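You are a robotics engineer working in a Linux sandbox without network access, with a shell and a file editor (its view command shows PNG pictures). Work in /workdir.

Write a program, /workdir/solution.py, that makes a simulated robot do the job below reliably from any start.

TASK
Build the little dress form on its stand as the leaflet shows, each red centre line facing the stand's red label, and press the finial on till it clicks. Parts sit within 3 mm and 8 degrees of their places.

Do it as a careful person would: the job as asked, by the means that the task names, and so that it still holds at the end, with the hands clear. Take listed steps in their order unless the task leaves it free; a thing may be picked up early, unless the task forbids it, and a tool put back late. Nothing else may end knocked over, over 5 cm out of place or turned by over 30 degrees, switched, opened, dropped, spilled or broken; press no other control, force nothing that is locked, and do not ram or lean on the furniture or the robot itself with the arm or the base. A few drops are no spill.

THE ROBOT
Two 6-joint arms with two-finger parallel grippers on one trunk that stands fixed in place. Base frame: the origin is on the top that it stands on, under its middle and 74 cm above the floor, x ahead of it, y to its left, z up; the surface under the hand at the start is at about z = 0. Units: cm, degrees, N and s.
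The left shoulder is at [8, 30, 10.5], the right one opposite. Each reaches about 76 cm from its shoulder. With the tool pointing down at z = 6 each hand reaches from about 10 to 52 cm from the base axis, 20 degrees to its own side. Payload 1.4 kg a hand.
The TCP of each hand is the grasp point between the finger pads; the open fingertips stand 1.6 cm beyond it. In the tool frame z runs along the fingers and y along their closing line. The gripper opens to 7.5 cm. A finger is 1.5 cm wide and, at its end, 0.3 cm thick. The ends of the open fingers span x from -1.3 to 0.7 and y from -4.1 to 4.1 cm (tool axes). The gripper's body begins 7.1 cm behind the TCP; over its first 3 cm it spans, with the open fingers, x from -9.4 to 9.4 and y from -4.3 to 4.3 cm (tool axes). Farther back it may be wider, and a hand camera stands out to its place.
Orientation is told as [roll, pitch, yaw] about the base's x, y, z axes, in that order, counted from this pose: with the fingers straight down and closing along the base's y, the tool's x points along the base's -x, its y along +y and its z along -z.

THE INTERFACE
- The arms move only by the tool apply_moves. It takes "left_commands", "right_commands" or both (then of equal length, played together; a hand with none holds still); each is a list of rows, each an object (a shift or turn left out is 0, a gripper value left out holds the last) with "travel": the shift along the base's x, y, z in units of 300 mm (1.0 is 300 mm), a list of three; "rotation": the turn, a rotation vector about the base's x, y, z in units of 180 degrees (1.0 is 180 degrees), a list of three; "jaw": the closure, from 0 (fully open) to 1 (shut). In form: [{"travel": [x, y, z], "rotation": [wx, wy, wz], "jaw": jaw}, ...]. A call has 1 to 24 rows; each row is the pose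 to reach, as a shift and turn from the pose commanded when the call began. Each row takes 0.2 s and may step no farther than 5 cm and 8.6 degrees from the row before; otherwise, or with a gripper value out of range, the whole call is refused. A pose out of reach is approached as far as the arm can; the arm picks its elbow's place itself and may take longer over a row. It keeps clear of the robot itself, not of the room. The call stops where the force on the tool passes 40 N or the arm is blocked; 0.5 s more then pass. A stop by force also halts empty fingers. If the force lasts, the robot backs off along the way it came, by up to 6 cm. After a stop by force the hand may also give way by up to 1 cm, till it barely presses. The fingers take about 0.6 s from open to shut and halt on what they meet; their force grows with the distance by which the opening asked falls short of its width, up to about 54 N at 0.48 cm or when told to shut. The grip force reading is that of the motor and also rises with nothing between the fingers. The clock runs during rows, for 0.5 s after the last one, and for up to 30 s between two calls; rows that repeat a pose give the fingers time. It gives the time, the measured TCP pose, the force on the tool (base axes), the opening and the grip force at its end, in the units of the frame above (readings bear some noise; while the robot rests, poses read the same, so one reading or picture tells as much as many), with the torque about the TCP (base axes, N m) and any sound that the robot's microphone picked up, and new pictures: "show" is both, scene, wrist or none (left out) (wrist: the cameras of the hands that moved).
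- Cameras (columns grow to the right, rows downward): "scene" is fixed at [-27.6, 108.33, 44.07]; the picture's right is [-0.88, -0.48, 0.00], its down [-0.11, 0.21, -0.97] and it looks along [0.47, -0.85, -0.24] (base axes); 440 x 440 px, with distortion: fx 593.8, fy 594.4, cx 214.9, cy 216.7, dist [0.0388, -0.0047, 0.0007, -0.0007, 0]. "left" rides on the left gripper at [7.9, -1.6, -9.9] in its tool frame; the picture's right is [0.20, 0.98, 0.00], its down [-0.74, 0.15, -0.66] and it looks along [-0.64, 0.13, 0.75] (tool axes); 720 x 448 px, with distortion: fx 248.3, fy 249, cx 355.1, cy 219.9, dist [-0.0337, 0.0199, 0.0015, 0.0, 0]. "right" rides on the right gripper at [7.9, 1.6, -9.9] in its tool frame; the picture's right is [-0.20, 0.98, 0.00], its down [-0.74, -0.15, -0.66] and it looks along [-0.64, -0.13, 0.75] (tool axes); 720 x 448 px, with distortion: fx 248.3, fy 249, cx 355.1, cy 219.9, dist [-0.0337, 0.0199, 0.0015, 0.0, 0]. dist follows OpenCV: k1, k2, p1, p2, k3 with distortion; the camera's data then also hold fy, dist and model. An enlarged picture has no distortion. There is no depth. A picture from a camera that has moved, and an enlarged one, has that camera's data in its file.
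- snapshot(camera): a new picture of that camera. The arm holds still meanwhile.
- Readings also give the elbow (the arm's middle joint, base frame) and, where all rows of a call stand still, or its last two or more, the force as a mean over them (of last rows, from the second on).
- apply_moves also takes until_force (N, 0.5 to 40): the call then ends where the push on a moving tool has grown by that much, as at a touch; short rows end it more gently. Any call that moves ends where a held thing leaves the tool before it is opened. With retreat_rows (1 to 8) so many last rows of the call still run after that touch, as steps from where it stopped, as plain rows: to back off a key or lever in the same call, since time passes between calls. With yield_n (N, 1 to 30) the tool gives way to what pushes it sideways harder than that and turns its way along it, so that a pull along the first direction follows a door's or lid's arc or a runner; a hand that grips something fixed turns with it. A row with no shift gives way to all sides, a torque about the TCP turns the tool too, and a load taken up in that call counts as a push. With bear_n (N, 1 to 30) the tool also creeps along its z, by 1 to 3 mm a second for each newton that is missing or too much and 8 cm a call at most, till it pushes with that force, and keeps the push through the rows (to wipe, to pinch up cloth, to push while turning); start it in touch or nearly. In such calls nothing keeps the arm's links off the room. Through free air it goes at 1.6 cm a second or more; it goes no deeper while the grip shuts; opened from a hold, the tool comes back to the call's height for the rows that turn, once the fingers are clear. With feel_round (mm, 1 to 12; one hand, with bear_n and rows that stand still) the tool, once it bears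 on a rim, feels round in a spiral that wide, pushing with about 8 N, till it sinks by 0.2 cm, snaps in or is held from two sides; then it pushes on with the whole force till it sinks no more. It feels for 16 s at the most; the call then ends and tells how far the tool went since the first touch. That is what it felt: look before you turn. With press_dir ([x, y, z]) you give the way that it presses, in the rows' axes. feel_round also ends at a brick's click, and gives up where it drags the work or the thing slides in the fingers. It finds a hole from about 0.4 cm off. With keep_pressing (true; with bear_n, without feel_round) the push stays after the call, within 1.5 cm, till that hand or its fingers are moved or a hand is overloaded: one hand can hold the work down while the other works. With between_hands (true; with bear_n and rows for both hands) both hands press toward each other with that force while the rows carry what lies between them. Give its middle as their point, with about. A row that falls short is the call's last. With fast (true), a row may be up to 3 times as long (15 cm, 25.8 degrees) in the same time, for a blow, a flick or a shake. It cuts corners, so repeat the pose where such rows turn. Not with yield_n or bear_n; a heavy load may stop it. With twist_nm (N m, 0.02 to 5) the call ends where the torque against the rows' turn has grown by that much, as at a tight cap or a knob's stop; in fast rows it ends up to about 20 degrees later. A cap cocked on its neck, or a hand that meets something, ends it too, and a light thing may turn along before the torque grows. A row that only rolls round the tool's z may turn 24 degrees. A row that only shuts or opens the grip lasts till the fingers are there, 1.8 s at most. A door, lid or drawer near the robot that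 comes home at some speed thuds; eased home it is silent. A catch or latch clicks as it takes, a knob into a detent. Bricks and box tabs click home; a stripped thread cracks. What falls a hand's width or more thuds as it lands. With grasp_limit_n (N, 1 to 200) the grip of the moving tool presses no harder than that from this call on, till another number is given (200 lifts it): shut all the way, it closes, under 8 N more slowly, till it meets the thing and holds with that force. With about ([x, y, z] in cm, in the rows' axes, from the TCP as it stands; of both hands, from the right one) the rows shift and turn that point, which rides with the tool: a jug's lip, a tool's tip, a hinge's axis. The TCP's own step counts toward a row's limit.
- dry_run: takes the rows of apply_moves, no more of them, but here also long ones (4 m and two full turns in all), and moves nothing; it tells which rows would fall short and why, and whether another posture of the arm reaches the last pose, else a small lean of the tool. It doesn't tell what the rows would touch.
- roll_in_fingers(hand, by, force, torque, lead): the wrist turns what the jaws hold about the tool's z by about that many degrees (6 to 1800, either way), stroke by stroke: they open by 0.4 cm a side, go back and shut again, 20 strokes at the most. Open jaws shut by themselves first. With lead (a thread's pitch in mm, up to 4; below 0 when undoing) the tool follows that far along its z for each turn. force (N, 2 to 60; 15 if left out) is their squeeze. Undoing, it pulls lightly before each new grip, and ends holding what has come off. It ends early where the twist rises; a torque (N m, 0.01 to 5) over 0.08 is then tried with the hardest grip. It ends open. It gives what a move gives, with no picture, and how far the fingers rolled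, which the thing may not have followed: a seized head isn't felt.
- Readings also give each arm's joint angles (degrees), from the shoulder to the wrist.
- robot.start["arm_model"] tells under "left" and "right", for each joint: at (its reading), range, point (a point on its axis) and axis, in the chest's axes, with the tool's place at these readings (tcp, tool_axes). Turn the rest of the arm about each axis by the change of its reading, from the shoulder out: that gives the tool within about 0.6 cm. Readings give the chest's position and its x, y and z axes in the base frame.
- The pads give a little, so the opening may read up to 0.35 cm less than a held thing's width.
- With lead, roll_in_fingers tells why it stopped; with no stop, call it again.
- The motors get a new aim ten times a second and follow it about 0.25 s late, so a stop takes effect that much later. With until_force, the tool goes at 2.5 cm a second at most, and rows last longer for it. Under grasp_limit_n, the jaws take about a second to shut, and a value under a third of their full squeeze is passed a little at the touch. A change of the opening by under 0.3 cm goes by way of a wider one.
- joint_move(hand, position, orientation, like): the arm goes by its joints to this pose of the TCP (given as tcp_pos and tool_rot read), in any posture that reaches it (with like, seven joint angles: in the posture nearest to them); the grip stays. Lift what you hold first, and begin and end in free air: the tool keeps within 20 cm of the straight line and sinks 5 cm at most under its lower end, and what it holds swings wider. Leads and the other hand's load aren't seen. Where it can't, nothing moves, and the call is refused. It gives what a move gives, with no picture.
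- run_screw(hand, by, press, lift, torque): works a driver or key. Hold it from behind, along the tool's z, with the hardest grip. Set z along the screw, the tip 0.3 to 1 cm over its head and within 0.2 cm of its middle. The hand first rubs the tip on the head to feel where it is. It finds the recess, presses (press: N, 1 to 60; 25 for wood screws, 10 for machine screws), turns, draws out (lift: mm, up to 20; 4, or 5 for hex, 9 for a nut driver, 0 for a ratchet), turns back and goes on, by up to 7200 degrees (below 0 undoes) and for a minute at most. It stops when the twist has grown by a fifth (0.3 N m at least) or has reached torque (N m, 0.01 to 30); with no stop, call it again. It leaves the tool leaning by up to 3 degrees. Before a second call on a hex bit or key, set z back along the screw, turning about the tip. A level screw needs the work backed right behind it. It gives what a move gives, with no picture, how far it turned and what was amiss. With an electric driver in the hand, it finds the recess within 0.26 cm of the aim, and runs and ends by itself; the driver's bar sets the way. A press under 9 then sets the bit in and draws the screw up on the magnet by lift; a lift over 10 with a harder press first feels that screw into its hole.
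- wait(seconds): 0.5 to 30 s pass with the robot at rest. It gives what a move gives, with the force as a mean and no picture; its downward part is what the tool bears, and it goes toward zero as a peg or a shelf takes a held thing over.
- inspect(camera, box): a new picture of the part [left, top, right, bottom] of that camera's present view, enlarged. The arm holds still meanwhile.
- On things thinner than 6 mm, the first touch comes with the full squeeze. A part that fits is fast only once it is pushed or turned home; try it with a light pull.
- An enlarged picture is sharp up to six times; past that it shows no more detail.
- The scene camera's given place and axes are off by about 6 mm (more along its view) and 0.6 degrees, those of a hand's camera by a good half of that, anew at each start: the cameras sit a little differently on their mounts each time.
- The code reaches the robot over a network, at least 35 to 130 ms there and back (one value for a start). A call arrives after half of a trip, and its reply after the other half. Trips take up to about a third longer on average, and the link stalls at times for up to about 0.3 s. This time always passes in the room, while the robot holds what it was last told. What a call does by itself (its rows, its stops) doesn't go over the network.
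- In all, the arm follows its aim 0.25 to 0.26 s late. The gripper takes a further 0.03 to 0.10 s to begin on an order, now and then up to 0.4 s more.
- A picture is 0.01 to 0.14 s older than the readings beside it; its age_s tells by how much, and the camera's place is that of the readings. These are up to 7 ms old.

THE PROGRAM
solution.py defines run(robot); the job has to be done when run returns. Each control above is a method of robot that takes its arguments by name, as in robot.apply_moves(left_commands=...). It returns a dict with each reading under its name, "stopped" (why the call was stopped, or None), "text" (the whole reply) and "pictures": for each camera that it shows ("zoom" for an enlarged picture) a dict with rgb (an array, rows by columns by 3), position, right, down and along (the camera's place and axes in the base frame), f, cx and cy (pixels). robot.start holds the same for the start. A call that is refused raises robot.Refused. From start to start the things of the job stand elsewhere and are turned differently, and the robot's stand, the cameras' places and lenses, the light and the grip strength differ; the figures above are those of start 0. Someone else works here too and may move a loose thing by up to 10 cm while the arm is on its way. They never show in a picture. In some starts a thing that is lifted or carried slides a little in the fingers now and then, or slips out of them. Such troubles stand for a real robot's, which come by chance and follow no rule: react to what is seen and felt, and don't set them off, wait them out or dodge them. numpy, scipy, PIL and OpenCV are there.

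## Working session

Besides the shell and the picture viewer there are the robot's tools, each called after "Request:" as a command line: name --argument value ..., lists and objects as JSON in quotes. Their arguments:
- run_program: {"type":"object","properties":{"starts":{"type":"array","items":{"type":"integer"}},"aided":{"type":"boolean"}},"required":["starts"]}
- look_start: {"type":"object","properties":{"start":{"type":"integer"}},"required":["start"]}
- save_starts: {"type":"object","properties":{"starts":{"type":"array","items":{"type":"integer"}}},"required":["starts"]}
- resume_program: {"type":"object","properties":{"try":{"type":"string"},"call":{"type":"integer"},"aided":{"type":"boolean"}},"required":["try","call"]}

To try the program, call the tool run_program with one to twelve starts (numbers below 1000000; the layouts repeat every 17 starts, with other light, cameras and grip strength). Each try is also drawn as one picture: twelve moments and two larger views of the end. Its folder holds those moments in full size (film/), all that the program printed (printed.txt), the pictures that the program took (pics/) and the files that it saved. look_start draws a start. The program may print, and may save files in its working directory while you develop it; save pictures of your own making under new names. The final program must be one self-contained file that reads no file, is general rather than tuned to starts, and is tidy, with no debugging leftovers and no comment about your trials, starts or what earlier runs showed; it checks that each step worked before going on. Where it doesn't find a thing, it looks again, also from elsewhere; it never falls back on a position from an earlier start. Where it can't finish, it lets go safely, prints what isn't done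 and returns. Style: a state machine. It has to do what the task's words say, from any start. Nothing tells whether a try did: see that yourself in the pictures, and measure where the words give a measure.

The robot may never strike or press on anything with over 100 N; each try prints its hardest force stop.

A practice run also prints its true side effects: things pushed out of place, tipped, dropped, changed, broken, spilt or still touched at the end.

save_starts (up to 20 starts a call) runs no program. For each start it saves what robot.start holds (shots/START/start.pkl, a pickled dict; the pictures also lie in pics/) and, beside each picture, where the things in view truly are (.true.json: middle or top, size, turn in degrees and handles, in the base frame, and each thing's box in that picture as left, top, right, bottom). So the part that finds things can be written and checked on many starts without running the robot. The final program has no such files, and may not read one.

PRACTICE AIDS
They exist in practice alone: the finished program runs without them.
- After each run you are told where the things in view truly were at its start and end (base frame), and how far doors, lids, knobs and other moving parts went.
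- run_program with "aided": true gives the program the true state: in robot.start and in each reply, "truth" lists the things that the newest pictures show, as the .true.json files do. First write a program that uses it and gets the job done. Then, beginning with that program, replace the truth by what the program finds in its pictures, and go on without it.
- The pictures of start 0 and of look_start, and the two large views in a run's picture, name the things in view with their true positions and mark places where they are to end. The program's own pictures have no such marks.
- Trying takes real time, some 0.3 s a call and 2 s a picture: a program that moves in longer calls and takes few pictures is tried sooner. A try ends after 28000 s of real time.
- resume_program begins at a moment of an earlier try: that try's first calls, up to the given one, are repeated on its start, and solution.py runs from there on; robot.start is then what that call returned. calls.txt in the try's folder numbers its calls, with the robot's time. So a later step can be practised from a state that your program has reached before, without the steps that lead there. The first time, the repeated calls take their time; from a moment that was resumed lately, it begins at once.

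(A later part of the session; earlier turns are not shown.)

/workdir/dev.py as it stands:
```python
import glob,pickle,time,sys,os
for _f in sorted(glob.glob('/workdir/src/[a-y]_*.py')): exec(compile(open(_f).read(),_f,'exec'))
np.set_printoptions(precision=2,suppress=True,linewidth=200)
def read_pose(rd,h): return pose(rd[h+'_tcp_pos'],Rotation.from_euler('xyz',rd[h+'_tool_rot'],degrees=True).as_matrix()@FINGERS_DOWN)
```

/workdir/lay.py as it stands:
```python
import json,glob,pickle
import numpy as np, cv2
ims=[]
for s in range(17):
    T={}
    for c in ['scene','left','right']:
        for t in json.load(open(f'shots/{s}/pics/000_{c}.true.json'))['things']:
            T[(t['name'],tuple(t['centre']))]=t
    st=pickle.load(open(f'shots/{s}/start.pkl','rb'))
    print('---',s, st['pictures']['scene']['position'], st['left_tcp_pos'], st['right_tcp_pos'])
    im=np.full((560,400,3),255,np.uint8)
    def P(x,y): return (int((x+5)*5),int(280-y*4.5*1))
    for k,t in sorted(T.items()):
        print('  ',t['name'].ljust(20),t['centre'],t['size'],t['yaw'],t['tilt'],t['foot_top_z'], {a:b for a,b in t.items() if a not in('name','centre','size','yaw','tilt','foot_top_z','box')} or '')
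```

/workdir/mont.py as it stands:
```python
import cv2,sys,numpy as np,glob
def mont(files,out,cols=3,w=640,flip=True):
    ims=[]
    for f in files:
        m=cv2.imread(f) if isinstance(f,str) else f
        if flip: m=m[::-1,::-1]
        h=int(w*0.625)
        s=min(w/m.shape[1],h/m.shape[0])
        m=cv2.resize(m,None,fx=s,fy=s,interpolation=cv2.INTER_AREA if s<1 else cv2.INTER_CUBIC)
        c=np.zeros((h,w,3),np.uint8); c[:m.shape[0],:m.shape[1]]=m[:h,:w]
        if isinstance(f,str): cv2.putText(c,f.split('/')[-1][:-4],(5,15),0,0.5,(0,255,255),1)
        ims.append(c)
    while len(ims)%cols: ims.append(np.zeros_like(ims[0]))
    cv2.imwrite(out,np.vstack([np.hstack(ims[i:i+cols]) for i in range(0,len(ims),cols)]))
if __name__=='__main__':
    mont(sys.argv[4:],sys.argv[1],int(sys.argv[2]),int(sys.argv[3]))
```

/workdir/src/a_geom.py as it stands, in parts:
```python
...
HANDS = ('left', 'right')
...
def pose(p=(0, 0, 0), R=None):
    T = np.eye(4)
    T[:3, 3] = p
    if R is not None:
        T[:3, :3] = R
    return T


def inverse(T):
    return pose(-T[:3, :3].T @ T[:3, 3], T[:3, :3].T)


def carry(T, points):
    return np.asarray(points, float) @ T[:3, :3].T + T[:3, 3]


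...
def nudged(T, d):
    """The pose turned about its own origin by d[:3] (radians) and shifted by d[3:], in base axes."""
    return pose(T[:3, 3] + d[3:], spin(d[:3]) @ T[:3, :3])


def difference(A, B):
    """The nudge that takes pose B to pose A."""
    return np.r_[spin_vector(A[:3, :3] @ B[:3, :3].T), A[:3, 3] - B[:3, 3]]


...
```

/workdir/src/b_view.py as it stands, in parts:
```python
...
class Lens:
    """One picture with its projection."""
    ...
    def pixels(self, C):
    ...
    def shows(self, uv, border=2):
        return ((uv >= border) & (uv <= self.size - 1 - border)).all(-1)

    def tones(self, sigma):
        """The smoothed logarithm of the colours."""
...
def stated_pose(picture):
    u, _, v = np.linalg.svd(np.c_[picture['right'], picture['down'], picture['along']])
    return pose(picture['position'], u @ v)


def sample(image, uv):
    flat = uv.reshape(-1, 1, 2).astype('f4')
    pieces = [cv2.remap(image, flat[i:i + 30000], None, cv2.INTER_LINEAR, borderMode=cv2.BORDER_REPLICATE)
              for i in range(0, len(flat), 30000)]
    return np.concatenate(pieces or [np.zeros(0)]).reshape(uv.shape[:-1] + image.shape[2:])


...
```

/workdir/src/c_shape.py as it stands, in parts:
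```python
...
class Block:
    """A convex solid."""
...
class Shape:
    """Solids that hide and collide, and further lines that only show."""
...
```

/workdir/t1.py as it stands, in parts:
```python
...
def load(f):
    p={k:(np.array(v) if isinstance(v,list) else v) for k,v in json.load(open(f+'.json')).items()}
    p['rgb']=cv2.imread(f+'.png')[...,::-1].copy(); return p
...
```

View /workdir/start0/pics/000_scene.png

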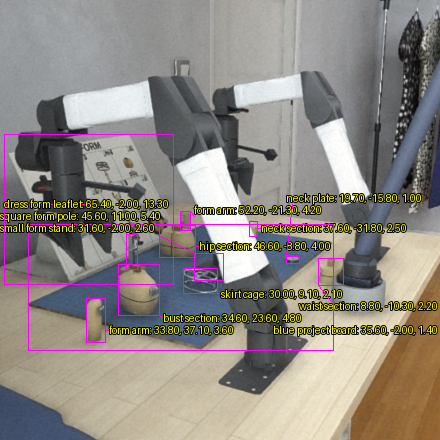

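```bash
cd /workdir && python3 lay.py | head -60; ls runs/008_start10 runs/008_start10/pics | head -30; cat shots/0/pics/000_scene.true.json | head -c 2500
```

```text
--- 0 [-27.6  108.33  44.07] [39.8, 29.63, 12.43] [39.61, -29.64, 12.46]
   blue project board   [35.6, -2.0, 1.4] [68.0, 38.0, 2.8] -90.0 0 [0.0, 2.8] 
   bust section         [34.6, 23.6, 4.8] [10.2, 5.8, 8.4] -16.0 0 [0.6, 9.0] 
   dress form leaflet   [65.4, -2.0, 13.3] [42.0, 19.3, 26.5] -90.0 0 [0.0, 26.5] 
   form arm             [33.8, 37.1, 3.6] [3.0, 2.7, 7.2] 0.0 0 [0.0, 7.2] 
   form arm             [52.2, -21.3, 4.2] [3.0, 2.7, 7.2] -79.0 0 [0.6, 7.8] 
   hip section          [46.6, -8.8, 4.0] [9.0, 5.7, 6.8] -180.0 0 [0.6, 7.4] 
   neck plate           [19.7, -15.8, 1.0] [3.0, 3.0, 0.8] 92.0 0 [0.6, 1.4] 
   neck section         [37.6, -31.8, 2.5] [3.3, 2.8, 3.9] -88.0 0 [0.6, 4.5] 
   skirt cage           [30.0, 9.1, 2.1] [8.8, 5.6, 3.1] -16.0 0 [0.5, 3.6] 
   small form stand     [31.6, -2.0, 2.6] [11.6, 9.3, 4.0] -90.0 0 [0.6, 4.6] 
   square form pole     [45.6, 11.0, 5.4] [1.8, 1.8, 9.6] -90.0 0 [0.6, 10.2] 
   waist section        [8.8, -10.3, 2.2] [7.3, 4.8, 4.4] -83.0 0 [0.0, 4.4] 
   wooden finial        [49.0, -34.2, 2.1] [2.3, 2.3, 3.0] -135.0 0 [0.6, 3.6] 
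--- 1 [-45.53 106.4   45.49] [39.93, 29.6, 11.41] [39.61, -29.7, 12.13]
   blue project board   [35.6, 18.0, 1.4] [68.0, 38.0, 2.8] -90.0 0 [0.0, 2.8] 
   bust section         [45.3, 19.0, 4.8] [10.2, 5.8, 8.4] -166.0 0 [0.6, 9.0] 
   dress form leaflet   [65.6, 16.4, 13.3] [42.0, 19.3, 26.5] -90.0 0 [0.0, 26.5] 
   form arm             [19.3, 50.0, 4.2] [3.0, 2.7, 7.2] 136.0 0 [0.6, 7.8] 
   form arm             [24.2, -20.8, 3.6] [3.0, 2.7, 7.2] 100.0 0 [0.0, 7.2] 
   hip section          [42.3, -16.5, 4.0] [9.0, 5.7, 6.8] -103.0 8 [-0.1, 8.0] 
   neck plate           [17.2, -5.4, 1.0] [3.0, 3.0, 0.8] 39.0 0 [0.6, 1.4] 
   neck section         [32.2, 31.7, 2.5] [3.3, 2.8, 3.9] 29.0 0 [0.6, 4.5] 
   skirt cage           [19.0, 35.7, 2.1] [8.8, 5.6, 3.1] -25.0 0 [0.5, 3.6] 
   small form stand     [31.6, 18.0, 2.6] [11.6, 9.3, 4.0] -90.0 0 [0.6, 4.6] 
   square form pole     [45.6, 31.0, 5.4] [1.8, 1.8, 9.6] -90.0 0 [0.6, 10.2] 
   waist section        [38.1, 43.4, 2.8] [7.3, 4.8, 4.4] -58.0 0 [0.6, 5.0] 
   wooden finial        [28.7, -12.4, 2.1] [2.3, 2.3, 3.0] -167.0 0 [0.6, 3.6] 
--- 2 [  7.61 -80.1   34.01] [25.0, 48.74, 11.15] [39.85, -29.62, 11.82]
   blue project board   [35.6, 8.0, 1.4] [68.0, 38.0, 2.8] -90.0 0 [0.0, 2.8] 
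   bust section         [19.9, 35.7, 4.8] [10.2, 5.8, 8.4] 70.0 0 [0.6, 9.0] 
   form arm             [47.2, 2.0, 4.2] [3.0, 2.7, 7.2] -167.0 0 [0.6, 7.8] 
   form arm             [52.0, 30.0, 4.2] [3.0, 2.7, 7.2] -52.0 0 [0.6, 7.8] 
   hip section          [47.1, -24.3, 4.0] [9.0, 5.7, 6.8] 159.0 0 [0.6, 7.4] 
   neck plate           [32.3, -24.0, 1.0] [3.0, 3.0, 0.8] -48.0 0 [0.6, 1.4] 
   neck section         [24.1, -18.8, 2.5] [3.3, 2.8, 3.9] -120.0 0 [0.6, 4.5] 
   skirt cage           [48.2, 13.8, 2.1] [8.8, 5.6, 3.1] -98.0 0 [0.5, 3.6] 
   small form stand     [31.6, 8.0, 2.6] [11.6, 9.3, 4.0] -90.0 0 [0.6, 4.6] 
   square form pole     [45.6, 21.0, 5.4] [1.8, 1.8, 9.6] -90.0 0 [0.6, 10.2] 
   waist section        [44.9, 39.6, 2.8] [7.3, 4.8, 4.4] -89.0 0 [0.6, 5.0] 
   wooden finial        [40.7, 9.8, 2.1] [2.3, 2.3, 3.0] -11.0 0 [0.6, 3.6] 
--- 3 [ -62.87 -118.3    76.06] [39.87, 29.62, 11.11] [39.86, -29.62, 11.91]
   blue project board   [35.6, 8.0, 1.4] [68.0, 38.0, 2.8] -90.0 0 [0.0, 2.8] 
   bust section         [40.6, 35.7, 4.8] [10.2, 5.8, 8.4] -89.0 0 [0.6, 9.0] 
   dress form leaflet   [65.4, 8.0, 13.3] [42.0, 19.3, 26.5] -90.0 0 [0.0, 26.5] 
   form arm             [27.0, -29.8, 3.6] [3.0, 2.7, 7.2] 24.0 0 [0.0, 7.2] 
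   form arm             [35.4, 17.4, 4.2] [3.0, 2.7, 7.2] -65.0 0 [0.6, 7.8] 
   hip section          [49.1, -18.9, 4.0] [9.0, 5.7, 6.8] 121.0 0 [0.6, 7.4] 
   neck plate           [41.1, -2.2, 1.0] [3.0, 3.0, 0.8] -103.0 0 [0.6, 1.4] 
   neck section         [48.8, 11.7, 2.5] [3.3, 2.8, 3.9] 19.0 0 [0.6, 4.5] 
   skirt cage           [18.7, 39.1, 2.1] [8.8, 5.6, 3.1] 54.0 0 [0.5, 3.6] 
   small form stand     [31.6, 8.0, 2.6] [11.6, 9.3, 4.0] -90.0 0 [0.6, 4.6] 
   square form pole     [45.6, 21.0, 5.4] [1.8, 1.8, 9.6] -90.0 0 [0.6, 10.2] 
   waist section        [32.0, 26.5, 2.8] [7.3, 4.8, 4.4] -129.0 0 [0.6, 5.0] 
   wooden finial        [39.0, -8.3, 2.1] [2.3, 2.3, 3.0] 45.0 0 [0.6, 3.6] 
--- 4 [ -0.32  28.5  133.13] [39.88, 29.62, 10.88] [39.92, -29.6, 11.66]
   blue project board   [35.6, 8.0, 1.4] [68.0, 38.0, 2.8] -90.0 0 [0.0, 2.8] 
   bust section         [49.7, 34.2, 4.8] [10.2, 5.8, 8.4] 84.0 0 [0.6, 9.0] 
   dress form leaflet   [65.4, 8.0, 13.3] [42.0, 19.3, 26.5] -90.0 0 [0.0, 26.5] 
   form arm             [30.6, 46.2, 3.6] [3.0, 2.7, 7.2] -136.0 0 [0.0, 7.2] 
runs/008_start10:
calls.txt
film
film.png
log.pkl
pics
printed.txt
solution.py

runs/008_start10/pics:
000_left.json
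000_left.png
000_right.json
000_right.png
000_scene.json
000_scene.png
005_left.json
005_left.png
007_left.json
007_left.png
009_left.json
009_left.png
012_left.json
012_left.png
016_right.json
016_right.png
018_right.json
018_right.png
020_right.json
020_right.png
{"time_s": 0.0, "things": [{"name": "square form pole", "centre": [45.6, 11.0, 5.4], "size": [1.8, 1.8, 9.6], "yaw": -90.0, "tilt": 0, "foot_top_z": [0.6, 10.2], "box": [126, 234, 137, 269]}, {"name": "skirt cage", "centre": [30.0, 9.1, 2.1], "size": [8.8, 5.6, 3.1], "yaw": -16.0, "tilt": 0, "foot_top_z": [0.5, 3.6], "box": [183, 268, 217, 293]}, {"name": "hip section", "centre": [46.6, -8.8, 4.0], "size": [9.0, 5.7, 6.8], "yaw": -180.0, "tilt": 0, "foot_top_z": [0.6, 7.4], "box": [159, 225, 195, 257]}, {"name": "waist section", "centre": [8.8, -10.3, 2.2], "size": [7.3, 4.8, 4.4], "yaw": -83.0, "tilt": 0, "foot_top_z": [0.0, 4.4], "box": [318, 258, 343, 285]}, {"name": "bust section", "centre": [34.6, 23.6, 4.8], "size": [10.2, 5.8, 8.4], "yaw": -16.0, "tilt": 0, "foot_top_z": [0.6, 9.0], "box": [118, 264, 159, 315]}, {"name": "neck section", "centre": [37.6, -31.8, 2.5], "size": [3.3, 2.8, 3.9], "yaw": -88.0, "tilt": 0, "foot_top_z": [0.6, 4.5], "box": [249, 221, 257, 236]}, {"name": "form arm", "centre": [52.2, -21.3, 4.2], "size": [3.0, 2.7, 7.2], "yaw": -79.0, "tilt": 0, "foot_top_z": [0.6, 7.8], "box": [180, 211, 190, 230]}, {"name": "form arm", "centre": [33.8, 37.1, 3.6], "size": [3.0, 2.7, 7.2], "yaw": 0.0, "tilt": 0, "foot_top_z": [0.0, 7.2], "box": [86, 298, 105, 342]}, {"name": "neck plate", "centre": [19.7, -15.8, 1.0], "size": [3.0, 3.0, 0.8], "yaw": 92.0, "tilt": 0, "foot_top_z": [0.6, 1.4], "box": [286, 256, 299, 263]}, {"name": "wooden finial", "centre": [49.0, -34.2, 2.1], "size": [2.3, 2.3,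 3.0], "yaw": -135.0, "tilt": 0, "foot_top_z": [0.6, 3.6]}, {"name": "blue project board", "centre": [35.6, -2.0, 1.4], "size": [68.0, 38.0, 2.8], "yaw": -90.0, "tilt": 0, "foot_top_z": [0.0, 2.8], "box": [28, 224, 333, 350]}, {"name": "small form stand", "centre": [31.6, -2.0, 2.6], "size": [11.6, 9.3, 4.0], "yaw": -90.0, "tilt": 0, "foot_top_z": [0.6, 4.6], "box": [194, 253, 223, 280]}, {"name": "dress form leaflet", "centre": [65.4, -2.0, 13.3], "size": [42.0, 19.3, 26.5], "yaw": -90.0, "tilt": 0, "foot_top_z": [0.0, 26.5], "box": [4, 134, 173, 284]}]}Traceback (most recent call last):
  File "/workdir/lay.py", line 10, in <module>
    print('---',s, st['pictures']['scene']['position'], st['left_tcp_pos'], st['right_tcp_pos'])
    ~~~~~^^^^^^^^^^^^^^^^^^^^^^^^^^^^^^^^^^^^^^^^^^^^^^^^^^^^^^^^^^^^^^^^^^^^^^^^^^^^^^^^^^^^^^^
BrokenPipeError: [Errno 32] Broken pipe
```

```bash
cd /workdir && cat > t10.py <<'E'
from dev import *
from mont import mont
L=pickle.load(open('runs/007_start3/log.pkl','rb'))+pickle.load(open('runs/008_start10/log.pkl','rb'))
ims=[]
for name in ['small form','pole','cage','plate']:
    Z=[l['zooms'][0][1]['rgb'][...,::-1] for l in L if name in l['tag'] and l['zooms']]
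    print(name,len(Z),Z[0].shape)
    ims+=[Z[i] for i in np.linspace(0,len(Z)-1,3).astype(int)]
mont(ims,'v/a.png',3,600)
E
python3 t10.py
```

```text
small form 7 (450, 720, 3)
pole 5 (450, 720, 3)
cage 8 (450, 720, 3)
plate 6 (450, 720, 3)
```

View /workdir/v/a.png

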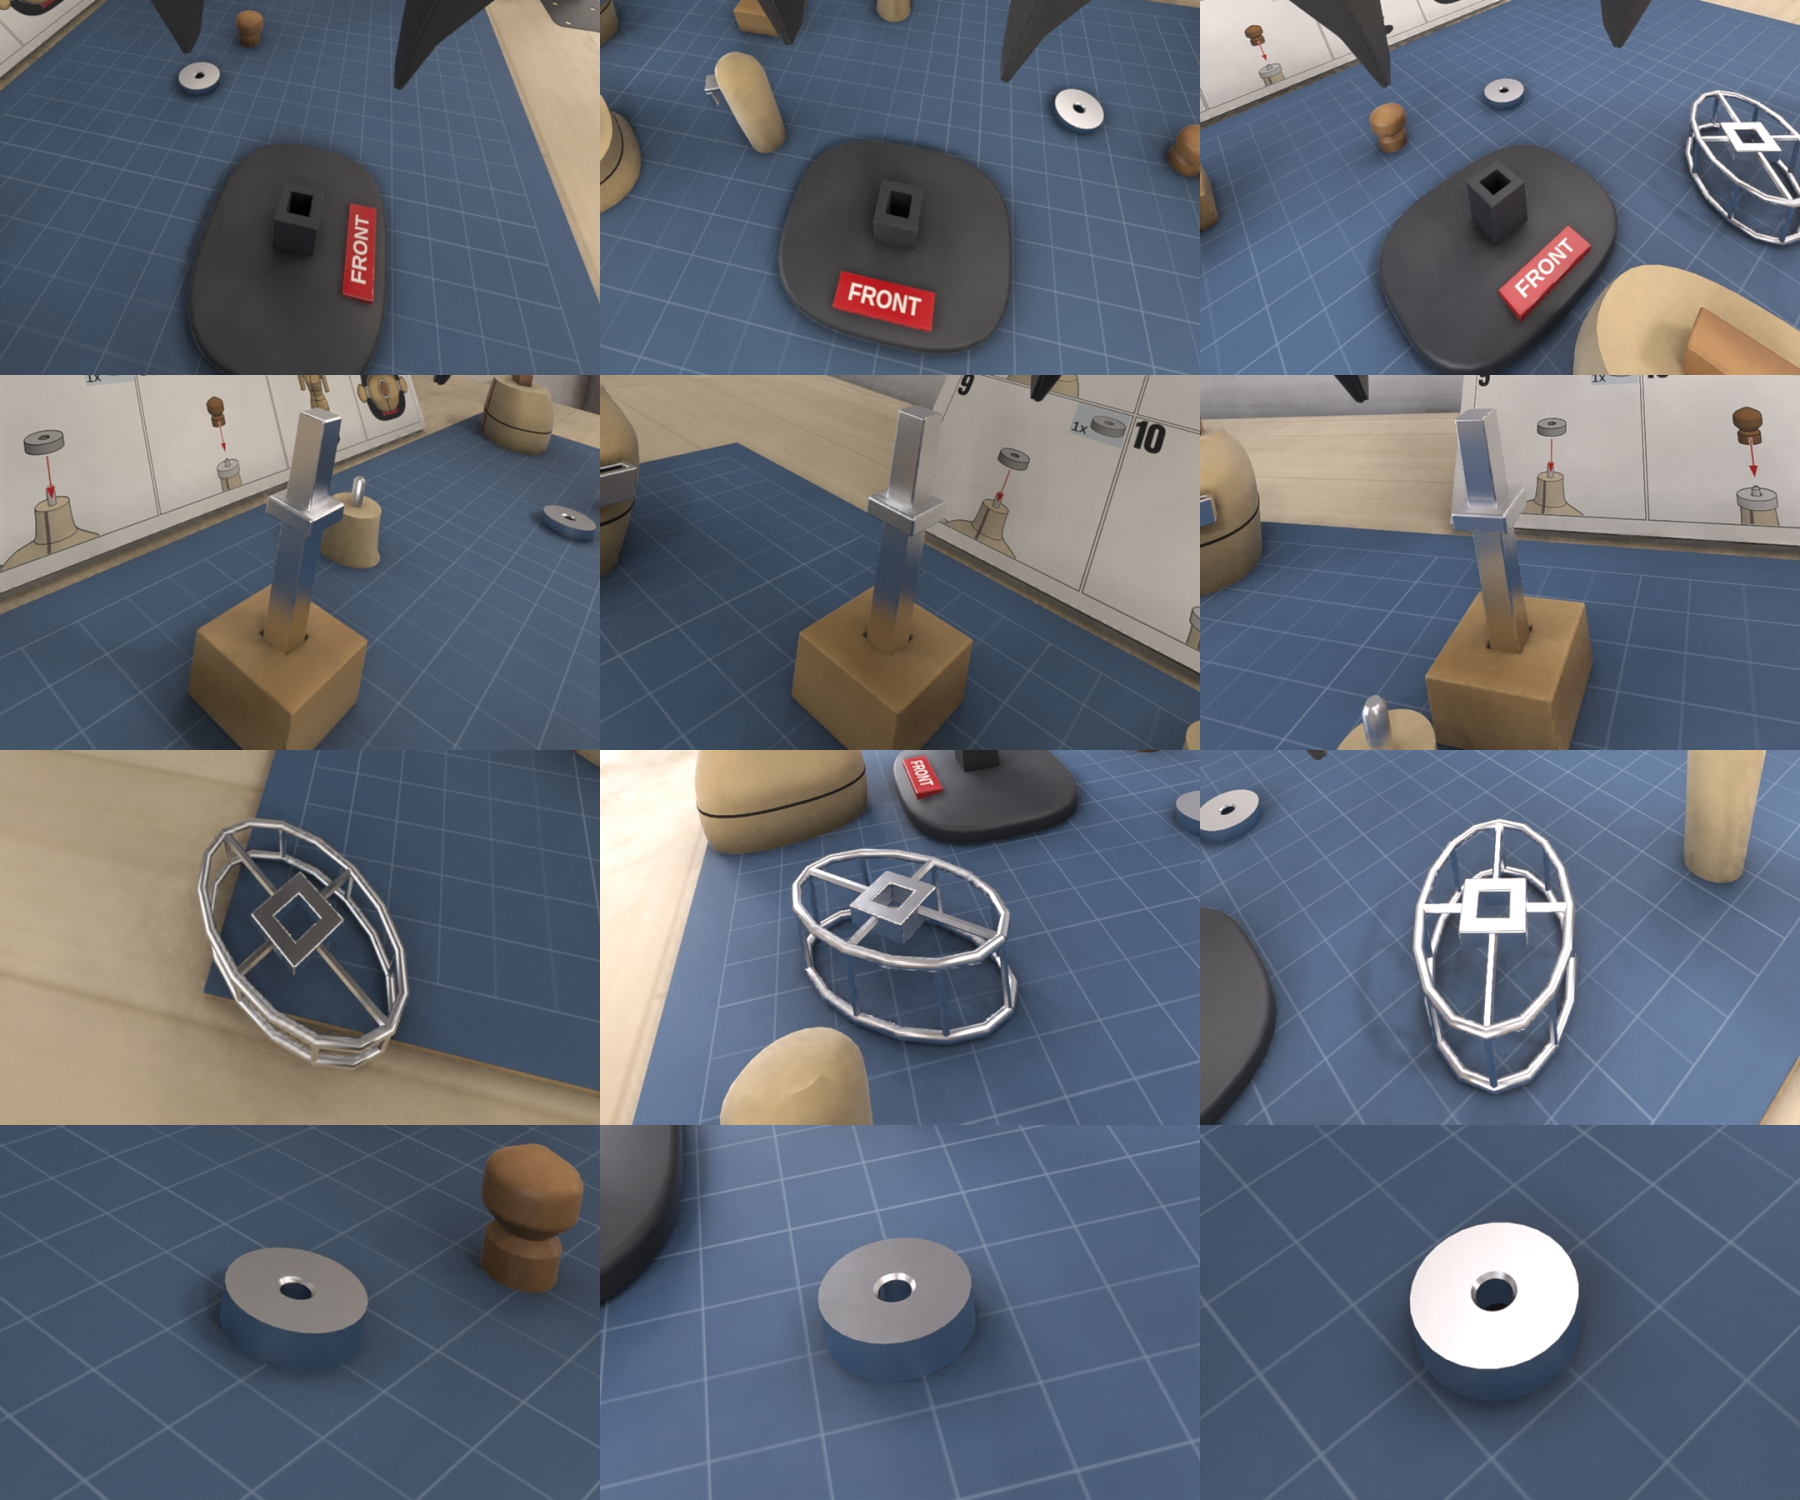

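```bash
cd /workdir && cat > t10.py <<'E'
from dev import *
from mont import mont
L=pickle.load(open('runs/008_start10/log.pkl','rb'))
Z=[l['pic']['rgb'][...,::-1] for l in L if l['tag']=='fingers']
print([(l['h'],l['gap']) for l in L if l['tag']=='fingers'])
G=[l['zooms'][0][1]['rgb'][...,::-1] for l in L if l['tag']=='gripper']
mont(Z[:3]+Z[4:5]+G[:2],'v/a.png',2,900)
E
python3 t10.py
```

```text
[('left', {'left': 7.5, 'right': 7.5}), ('left', {'left': 3.79, 'right': 7.5}), ('left', {'left': 0.0, 'right': 7.5}), ('left', {'left': 7.5, 'right': 7.5}), ('right', {'left': 7.5, 'right': 7.5}), ('right', {'left': 7.5, 'right': 3.79}), ('right', {'left': 7.5, 'right': 0.0}), ('right', {'left': 7.5, 'right': 7.5})]
```

View /workdir/v/a.png

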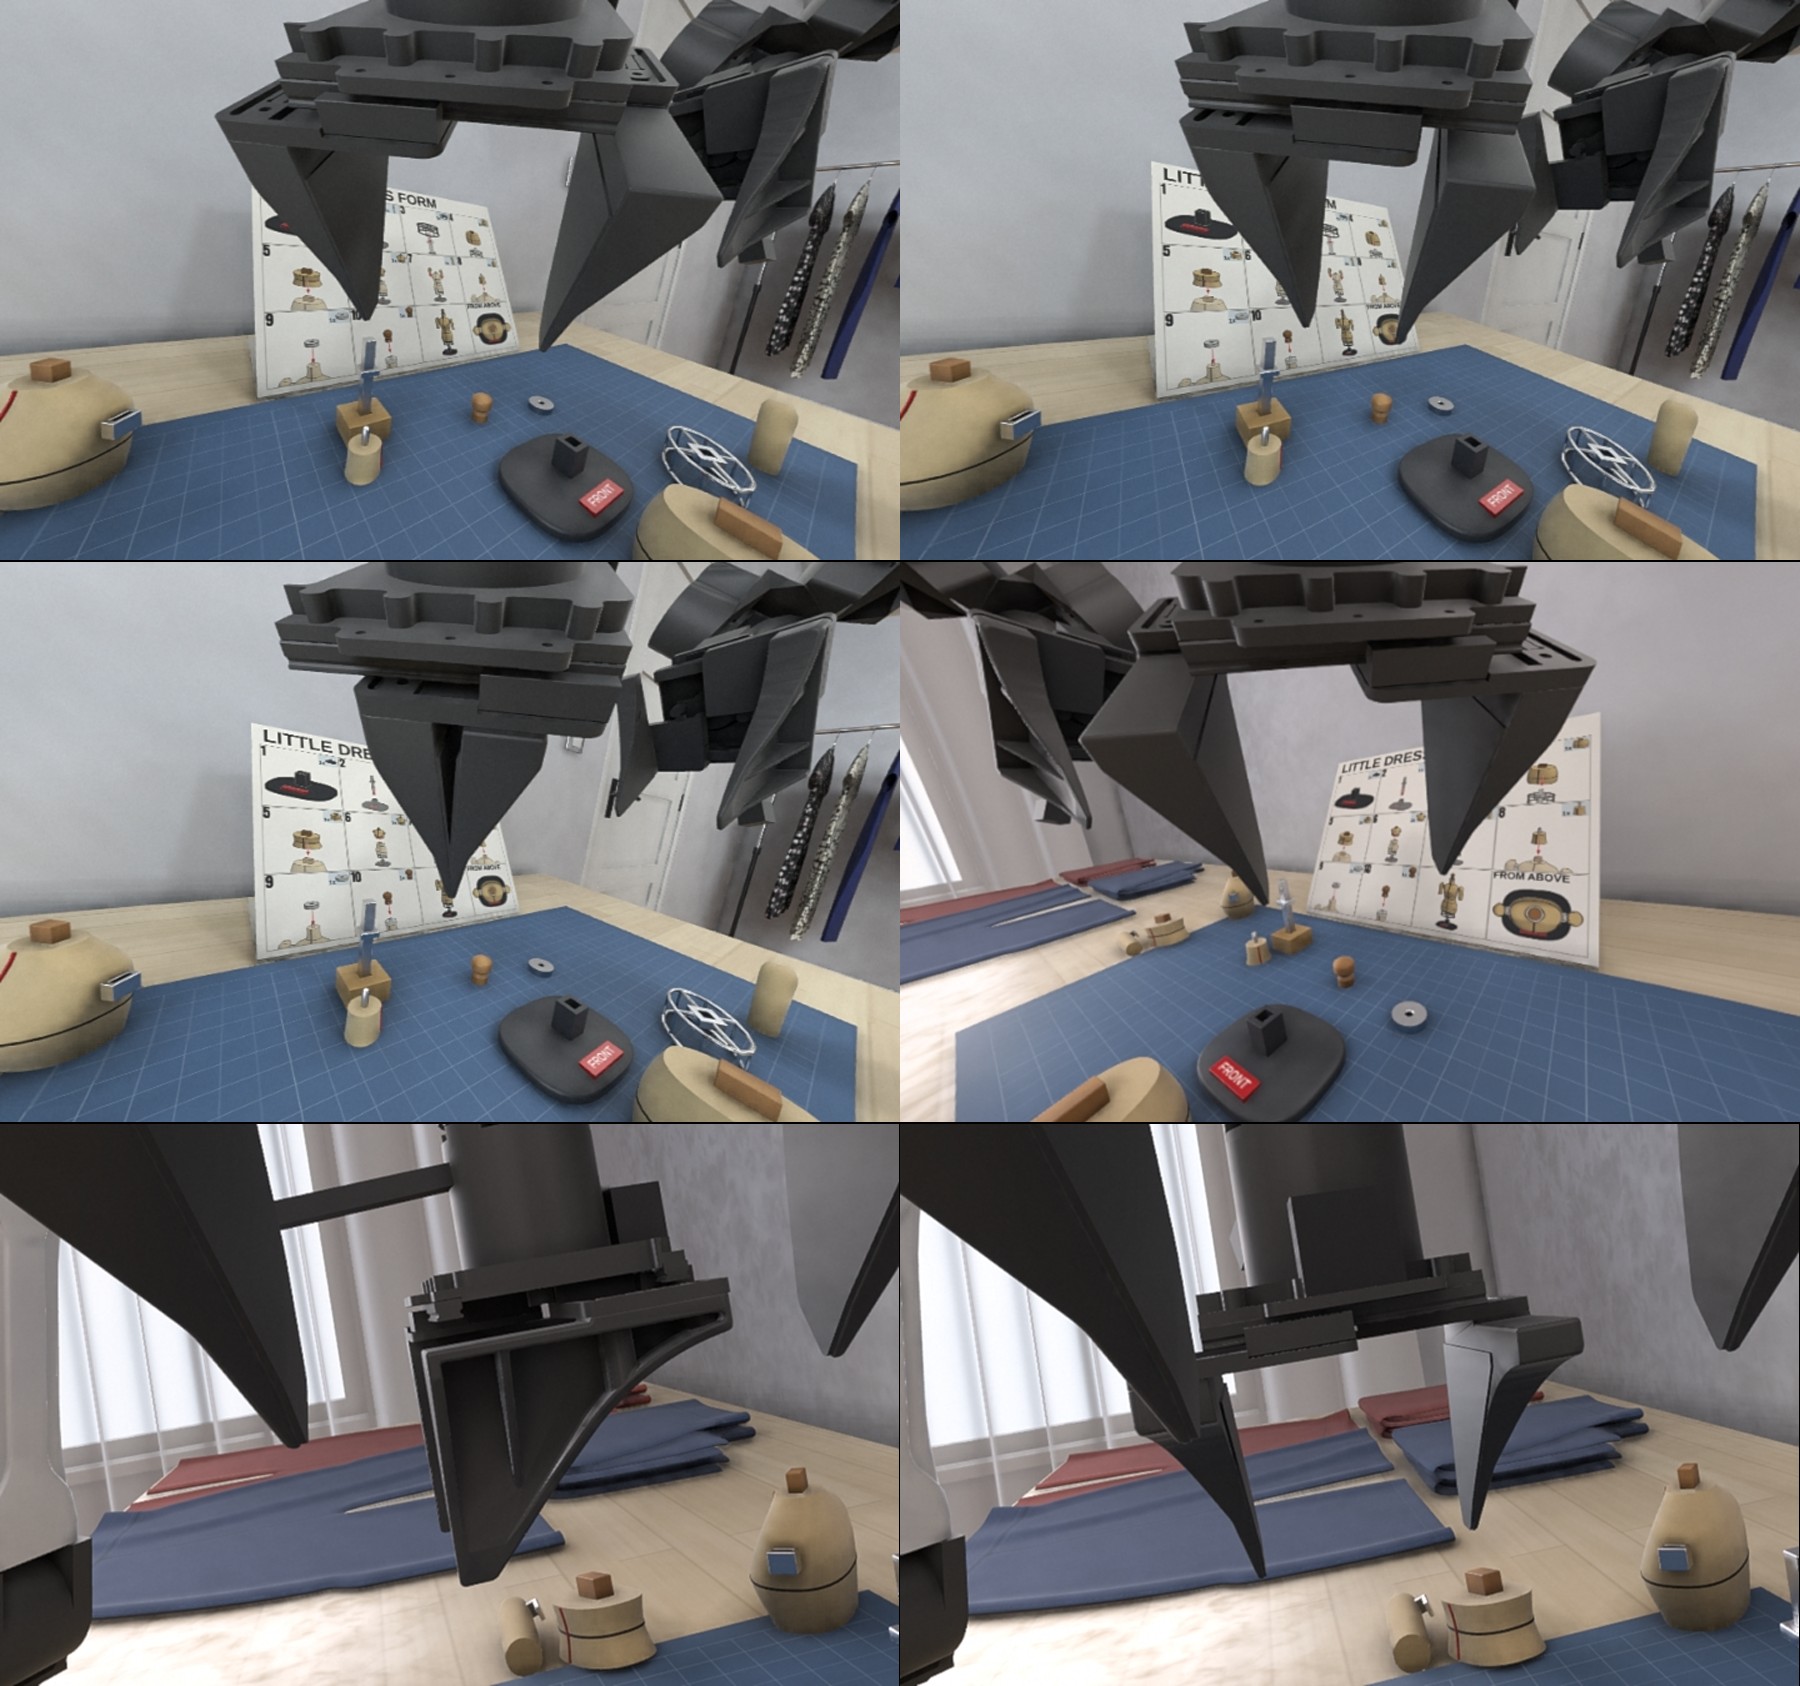

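```bash
cd /workdir && cat > src/e_fit.py <<'E'

# ---------------------------------------------------------------- fitting outlines to pictures

def spread(turn, shift):
    """Covariance of a pose from standard deviations in degrees and cm."""
    return np.diag(np.r_[np.radians(np.broadcast_to(turn, 3)), np.broadcast_to(shift, 3)] ** 2)


class Thing:
    """A shape at a pose that is known to within a covariance."""

    def __init__(self, kind, shape, at, doubt=None):
        self.kind, self.shape, self.pose, self.doubt = kind, shape, at, doubt

    @property
    def middle(self):
        return carry(self.pose, self.shape.middle)

    def moved(self, at, doubt=None):
        return Thing(self.kind, self.shape, at, doubt)

    def hides(self, P, eye):
        back = inverse(self.pose)
        return self.shape.hides(carry(back, P), carry(back, eye))

    def gap(self, P):
        return self.shape.gap(carry(inverse(self.pose), P))


class Shot:
    """A picture, the pose of its camera, and the parts of the robot that stood in the way."""

    def __init__(self, lens, at, doubt, screens=(), grey=0.0):
        self.lens, self.pose, self.doubt, self.screens, self.grey = lens, at, doubt, list(screens), grey

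    @property
    def eye(self):
        return self.pose[:3, 3]

    def project(self, P):
        C = (P - self.eye) @ self.pose[:3, :3]
        return np.where(C[..., 2:] > 1.0, self.lens.pixels(C), -1e4)

    def sees(self, P, others=()):
        seen = self.lens.shows(self.project(P), 4)
        for screen in [*self.screens, *others]:
            if seen.any():
                seen[seen] = ~screen.hides(P[seen], self.eye)
        return seen

    def outline(self, thing, others=()):
        P, N, paint, rim = thing.shape.outline(carry(inverse(thing.pose), self.eye))
        P, N = carry(thing.pose, P), N @ thing.pose[:3, :3].T
        seen = self.sees(P, [other for other in others if other is not thing])
        return P[seen], N[seen], paint[seen], rim[seen]


class Trace:
    """The edges that a picture shows near the outline of one thing."""

    def __init__(self, shot, thing, outline, reach):
        self.shot, self.thing = shot, thing
        self.P, self.N, self.paint, self.rim = outline
        uv = shot.project(self.P)
        across = (shot.project(self.P + 0.01 * self.N) - uv) / 0.01
        scale = np.linalg.norm(across, axis=1)
        across /= scale[:, None]
        step = 1 if reach * np.median(scale) < 18 else 2 if reach * np.median(scale) < 40 else 4
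        half = int(np.clip(reach * np.median(scale) / step, 2, 20)) + 3
        line = uv[:, None] + (np.arange(-half, half + 1) * step)[:, None] * across[:, None]
        aside = (across[:, ::-1] * [-1, 1])[:, None] * 1.5 * step
        before, middle, after = (sample(shot.lens.tones(0.8 * step), line + k * aside) for k in (-1, 0, 1))
        strength = self.strength((before + middle + after) / 3, np.abs(after - before).mean(-1) / 3)
        left, peak, right = strength[:, :-2], strength[:, 1:-1], strength[:, 2:]
        best = np.argsort(-np.where((peak >= left) & (peak > right), peak, -1), axis=1)[:, :3]
        left, peak, right = (np.take_along_axis(a, best, 1) for a in (left, peak, right))
        nudge = np.clip(0.5 * (left - right) / np.minimum(left + right - 2 * peak, -1e-6), -0.5, 0.5)
        self.pixel = step / scale
        self.offsets = (best + nudge - (half - 3)) * self.pixel[:, None]
        self.weights = np.where((peak >= left) & (peak > right), peak.clip(0) ** 2 / (peak ** 2 + 0.03 ** 2), 0)
        self.weights *= 0.6 + 0.4 * peak.clip(1e-6) / peak[:, :1].clip(1e-6)

    def strength(self, profile, lengthwise):
        """How much each step of a profile looks like the edge of that paint."""
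        slope = (profile[:, 3:-1] - profile[:, 1:-3]) / 2
        light = slope.mean(-1)
        general = np.sqrt(light ** 2 + (slope[..., 0] - slope[..., 2]) ** 2 + 2 * (slope[..., 0] - slope[..., 1]) ** 2)
        warmth = profile[:, :-4, 0] - profile[:, :-4, 2] - self.shot.grey
        warm = (self.rim & (self.paint <= WOOD))[:, None]
        general *= np.where(warm, np.clip((warmth - 0.05) / 0.12, 0, 1), 1)
        paint = self.paint[:, None]
        strength = np.where(paint == RED, 1.5 * (slope[..., 1] - slope[..., 0]), np.where(paint == BLACK, light, general))
        return strength - 0.7 * lengthwise[:, 2:-2]

    def slopes(self, about):
        return np.c_[np.cross(self.P - about.pose[:3, 3], self.N), self.N]

    def pull(self, moved, width):
        """Where the edges draw each point, and how surely."""
        width = np.maximum(width, 0.8 * self.pixel)[:, None]
        w = self.weights / (1 + ((self.offsets - moved[:, None]) / width) ** 2) ** 3
        total = w.sum(1)
        return (w * self.offsets).sum(1) / (total + 1e-9), total / (total + 0.15) / (0.04 ** 2 + self.pixel ** 2)

    def support(self):
        """For each point, how clearly an edge lies right there."""
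        return (self.weights * (np.abs(self.offsets) < np.maximum(0.05, 1.1 * self.pixel)[:, None])).max(1)


def trace_all(things, shots, others, reach):
    outlines = ((shot, thing, shot.outline(thing, [*things, *others])) for shot in shots for thing in things)
    return [Trace(*item, reach) for item in outlines if len(item[2][0]) >= 8]


def fit(things, shots, others=(), reaches=(0.5, 0.2, 0.1), cameras=True):
    """Moves things, and within their doubt the cameras, until the outlines lie on the pictures' edges."""
    nodes = list(things) + (list(shots) if cameras else [])
    slot = {id(node): slice(6 * i, 6 * i + 6) for i, node in enumerate(nodes)}
    starts = [node.pose for node in nodes]
    prior = np.zeros((6 * len(nodes),) * 2)
    for node in nodes:
        prior[slot[id(node)], slot[id(node)]] = np.linalg.inv(node.doubt)
    H, traces = prior, []
    for reach in reaches:
        traces = trace_all(things, shots, others, reach)
        if not traces:
            break
        blocks = []
        for trace in traces:
            J = np.zeros((len(trace.P), len(prior)))
            J[:, slot[id(trace.thing)]] = trace.slopes(trace.thing)
            if cameras:
                J[:, slot[id(trace.shot)]] = -trace.slopes(trace.shot)
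            blocks.append(J)
        J = np.concatenate(blocks)
        back = prior @ np.concatenate([difference(start, node.pose) for start, node in zip(starts, nodes)])
        step = np.zeros(len(prior))
        for width in reach * np.array([1.2, 1, 0.8, 0.65, 0.5, 0.4, 0.3, 0.3]):
            goal, weight = map(np.concatenate, zip(*(trace.pull(block @ step, width) for trace, block in zip(traces, blocks))))
            H = (J.T * weight) @ J + prior
            step = np.linalg.solve(H, (J.T * weight) @ goal + back)
        for node in nodes:
            node.pose = nudged(node.pose, step[slot[id(node)]])
    covariance = np.linalg.inv(H)
    for thing in things:
        thing.doubt = covariance[slot[id(thing)], slot[id(thing)]]


def support(thing, shots, others=()):
    """The share of the thing's outline that the pictures bear out, and the number of points seen."""
    values = [trace.support() for trace in trace_all([thing], shots, others, 0.1)]
    return (np.concatenate(values).mean(), sum(map(len, values))) if values else (0.0, 0)
E
cat > viz.py <<'E'
from dev import *
from mont import mont
def draw(shot,things,others=(),zoom=1,col=None,sup=True):
    im=np.ascontiguousarray(shot.lens.rgb[...,::-1])
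    if zoom!=1: im=cv2.resize(im,None,fx=zoom,fy=zoom,interpolation=cv2.INTER_CUBIC)
    for tr in trace_all(things,[shot],others,0.1):
        for u,s in zip(shot.project(tr.P),tr.support()):
            u=(u+.5)*zoom-.5
            cv2.circle(im,(int(u[0]*16),int(u[1]*16)),16,col or ((0,255,0) if s>.4 else (255,0,255)),-1,cv2.LINE_AA,4)
    return im
def fit_dims(make,p,groups,fixed=(),sched=(.4,.3,.2,.15,.1,.1,.08,.06),reg=1.,cams=True):
    """groups: dicts T, doubt, shots, arg; make(p,*arg)"""
    from scipy.spatial import cKDTree
    keys=[k for k in p if k not in fixed]; p0=dict(p); p=dict(p); n=len(keys)
    for g in groups:
        g.setdefault('T0',g['T'])
        for s in g['shots']: s.T0=getattr(s,'T0',s.pose)
    for reach in sched:
        cache={}; items=[]; m=n; pri=[np.eye(n)*reg*100]; back=[np.array([p0[k]-p[k] for k in keys])]
        for g in groups:
            gs=m; m+=6; pri.append(np.linalg.inv(g['doubt'])); back.append(difference(g['T0'],g['T']))
            g['slot']=gs
            for shot in g['shots']:
                arg=getattr(shot,'arg',())
                if arg not in cache: cache[arg]=(make(p,*arg),[make({**p,k:p[k]+.004},*arg) for k in keys])
                S,Sd=cache[arg]; th=Thing('',S,g['T']); eye=carry(inverse(g['T']),shot.eye)
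                shot.slot=m; m+=6; pri.append(np.linalg.inv(shot.doubt)); back.append(difference(shot.T0,shot.pose))
                js=[];O=[]
                for ei,edge in enumerate(S.edges):
                    P,N,rim=edge.outline(eye)
                    if not len(P): continue
                    k=~S.hides(P,eye)&shot.sees(carry(g['T'],P),g.get('others',())); P,N,rim=P[k],N[k],rim[k]
                    if not len(P): continue
                    cols=[]
                    for S2 in Sd:
                        P2,N2,_=S2.edges[ei].outline(eye)
                        if not len(P2): cols.append(np.zeros(len(P))); continue
                        _,idx=cKDTree(np.c_[P2,N2*.3]).query(np.c_[P,N*.3]); cols.append(np.clip(((P2[idx]-P)*(N+N2[idx])/2).sum(1)/.004,-3,3))
                    js.append(np.array(cols).T.reshape(len(P),n)); O.append((carry(g['T'],P),N@g['T'][:3,:3].T,np.full(len(P),edge.paint),rim))
                if not O: continue
                tr=Trace(shot,th,[np.concatenate(a) for a in zip(*O)],reach)
                items.append((tr,np.c_[np.concatenate(js),tr.slopes(th),-tr.slopes(shot)],np.r_[np.arange(n),gs+np.arange(6),shot.slot+np.arange(6)]))
        from scipy.linalg import block_diag
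        Pm=block_diag(*pri); b=Pm@np.concatenate(back); d=np.zeros(m)
        for width in reach*np.array([1.2,1,.8,.65,.5,.4,.3,.3]):
            H=Pm.copy(); r=b.copy()
            for tr,J,ix in items:
                goal,w=tr.pull(J@d[ix],width); H[np.ix_(ix,ix)]+=(J.T*w)@J; r[ix]+=(J.T*w)@goal
            d=np.linalg.solve(H,r)
        for k,v in zip(keys,d): p[k]+=v
        for g in groups:
            g['T']=nudged(g['T'],d[g['slot']:g['slot']+6])
            for s in g['shots']: s.pose=nudged(s.pose,d[s.slot:s.slot+6])
    print('support %.2f'%np.concatenate([t.support() for t,_,_ in items]).mean(),len(items),' '.join('%s=%.3f'%kv for kv in p.items()))
    return p
E
cat > t11.py <<'E'
from viz import *
def fingers(p,gap):
    S=[]
    for s in (-1,1):
        secs=[(p['z0'],p['b0'],p['f0'],0,p['t0']),(p['z1'],p['b1'],p['f1'],p['i1'],p['t1']),(-3.3,p['b2'],p['f2'],p['i2'],p['t2'])]
        for k,(A,B) in enumerate(zip(secs,secs[1:])):
            S.append(Block([(x,s*(gap/2+y),z) for z,b,f,i,t in (A,B) for x in (b,f) for y in (i,t)],DARK,(lambda P,zz=p['z1']:(np.abs(P[:,2]-zz)>.01)&(P[:,2]>-3.29))))
    return Shape(S)
p=dict(z0=1.6,b0=-.4,f0=.7,t0=.15,z1=-.2,b1=-2.1,f1=.7,i1=.05,t1=.6,b2=-5,f2=.7,i2=.15,t2=1.5)
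G=[]
for s in range(17):
    st=pickle.load(open(f'shots/{s}/start.pkl','rb'))
    for h in HANDS:
        pic=st['pictures'][h]; mount=inverse(read_pose(st,h))@stated_pose(pic)
        sh=Shot(Lens(pic),mount,spread(.35,.3)); sh.arg=(7.5,); sh.h=h
        G.append(dict(T=np.eye(4),doubt=spread(1e-3,1e-4),shots=[sh]))
if __name__=='__main__':
    ims=[draw(g['shots'][0],[Thing('',fingers(p,7.5),np.eye(4))],zoom=2)[200:700,300:1100] for g in G[:4]]
    mont(ims,'v/a.png',2,800)
E
python3 t11.py
```

```text
(no output)
```

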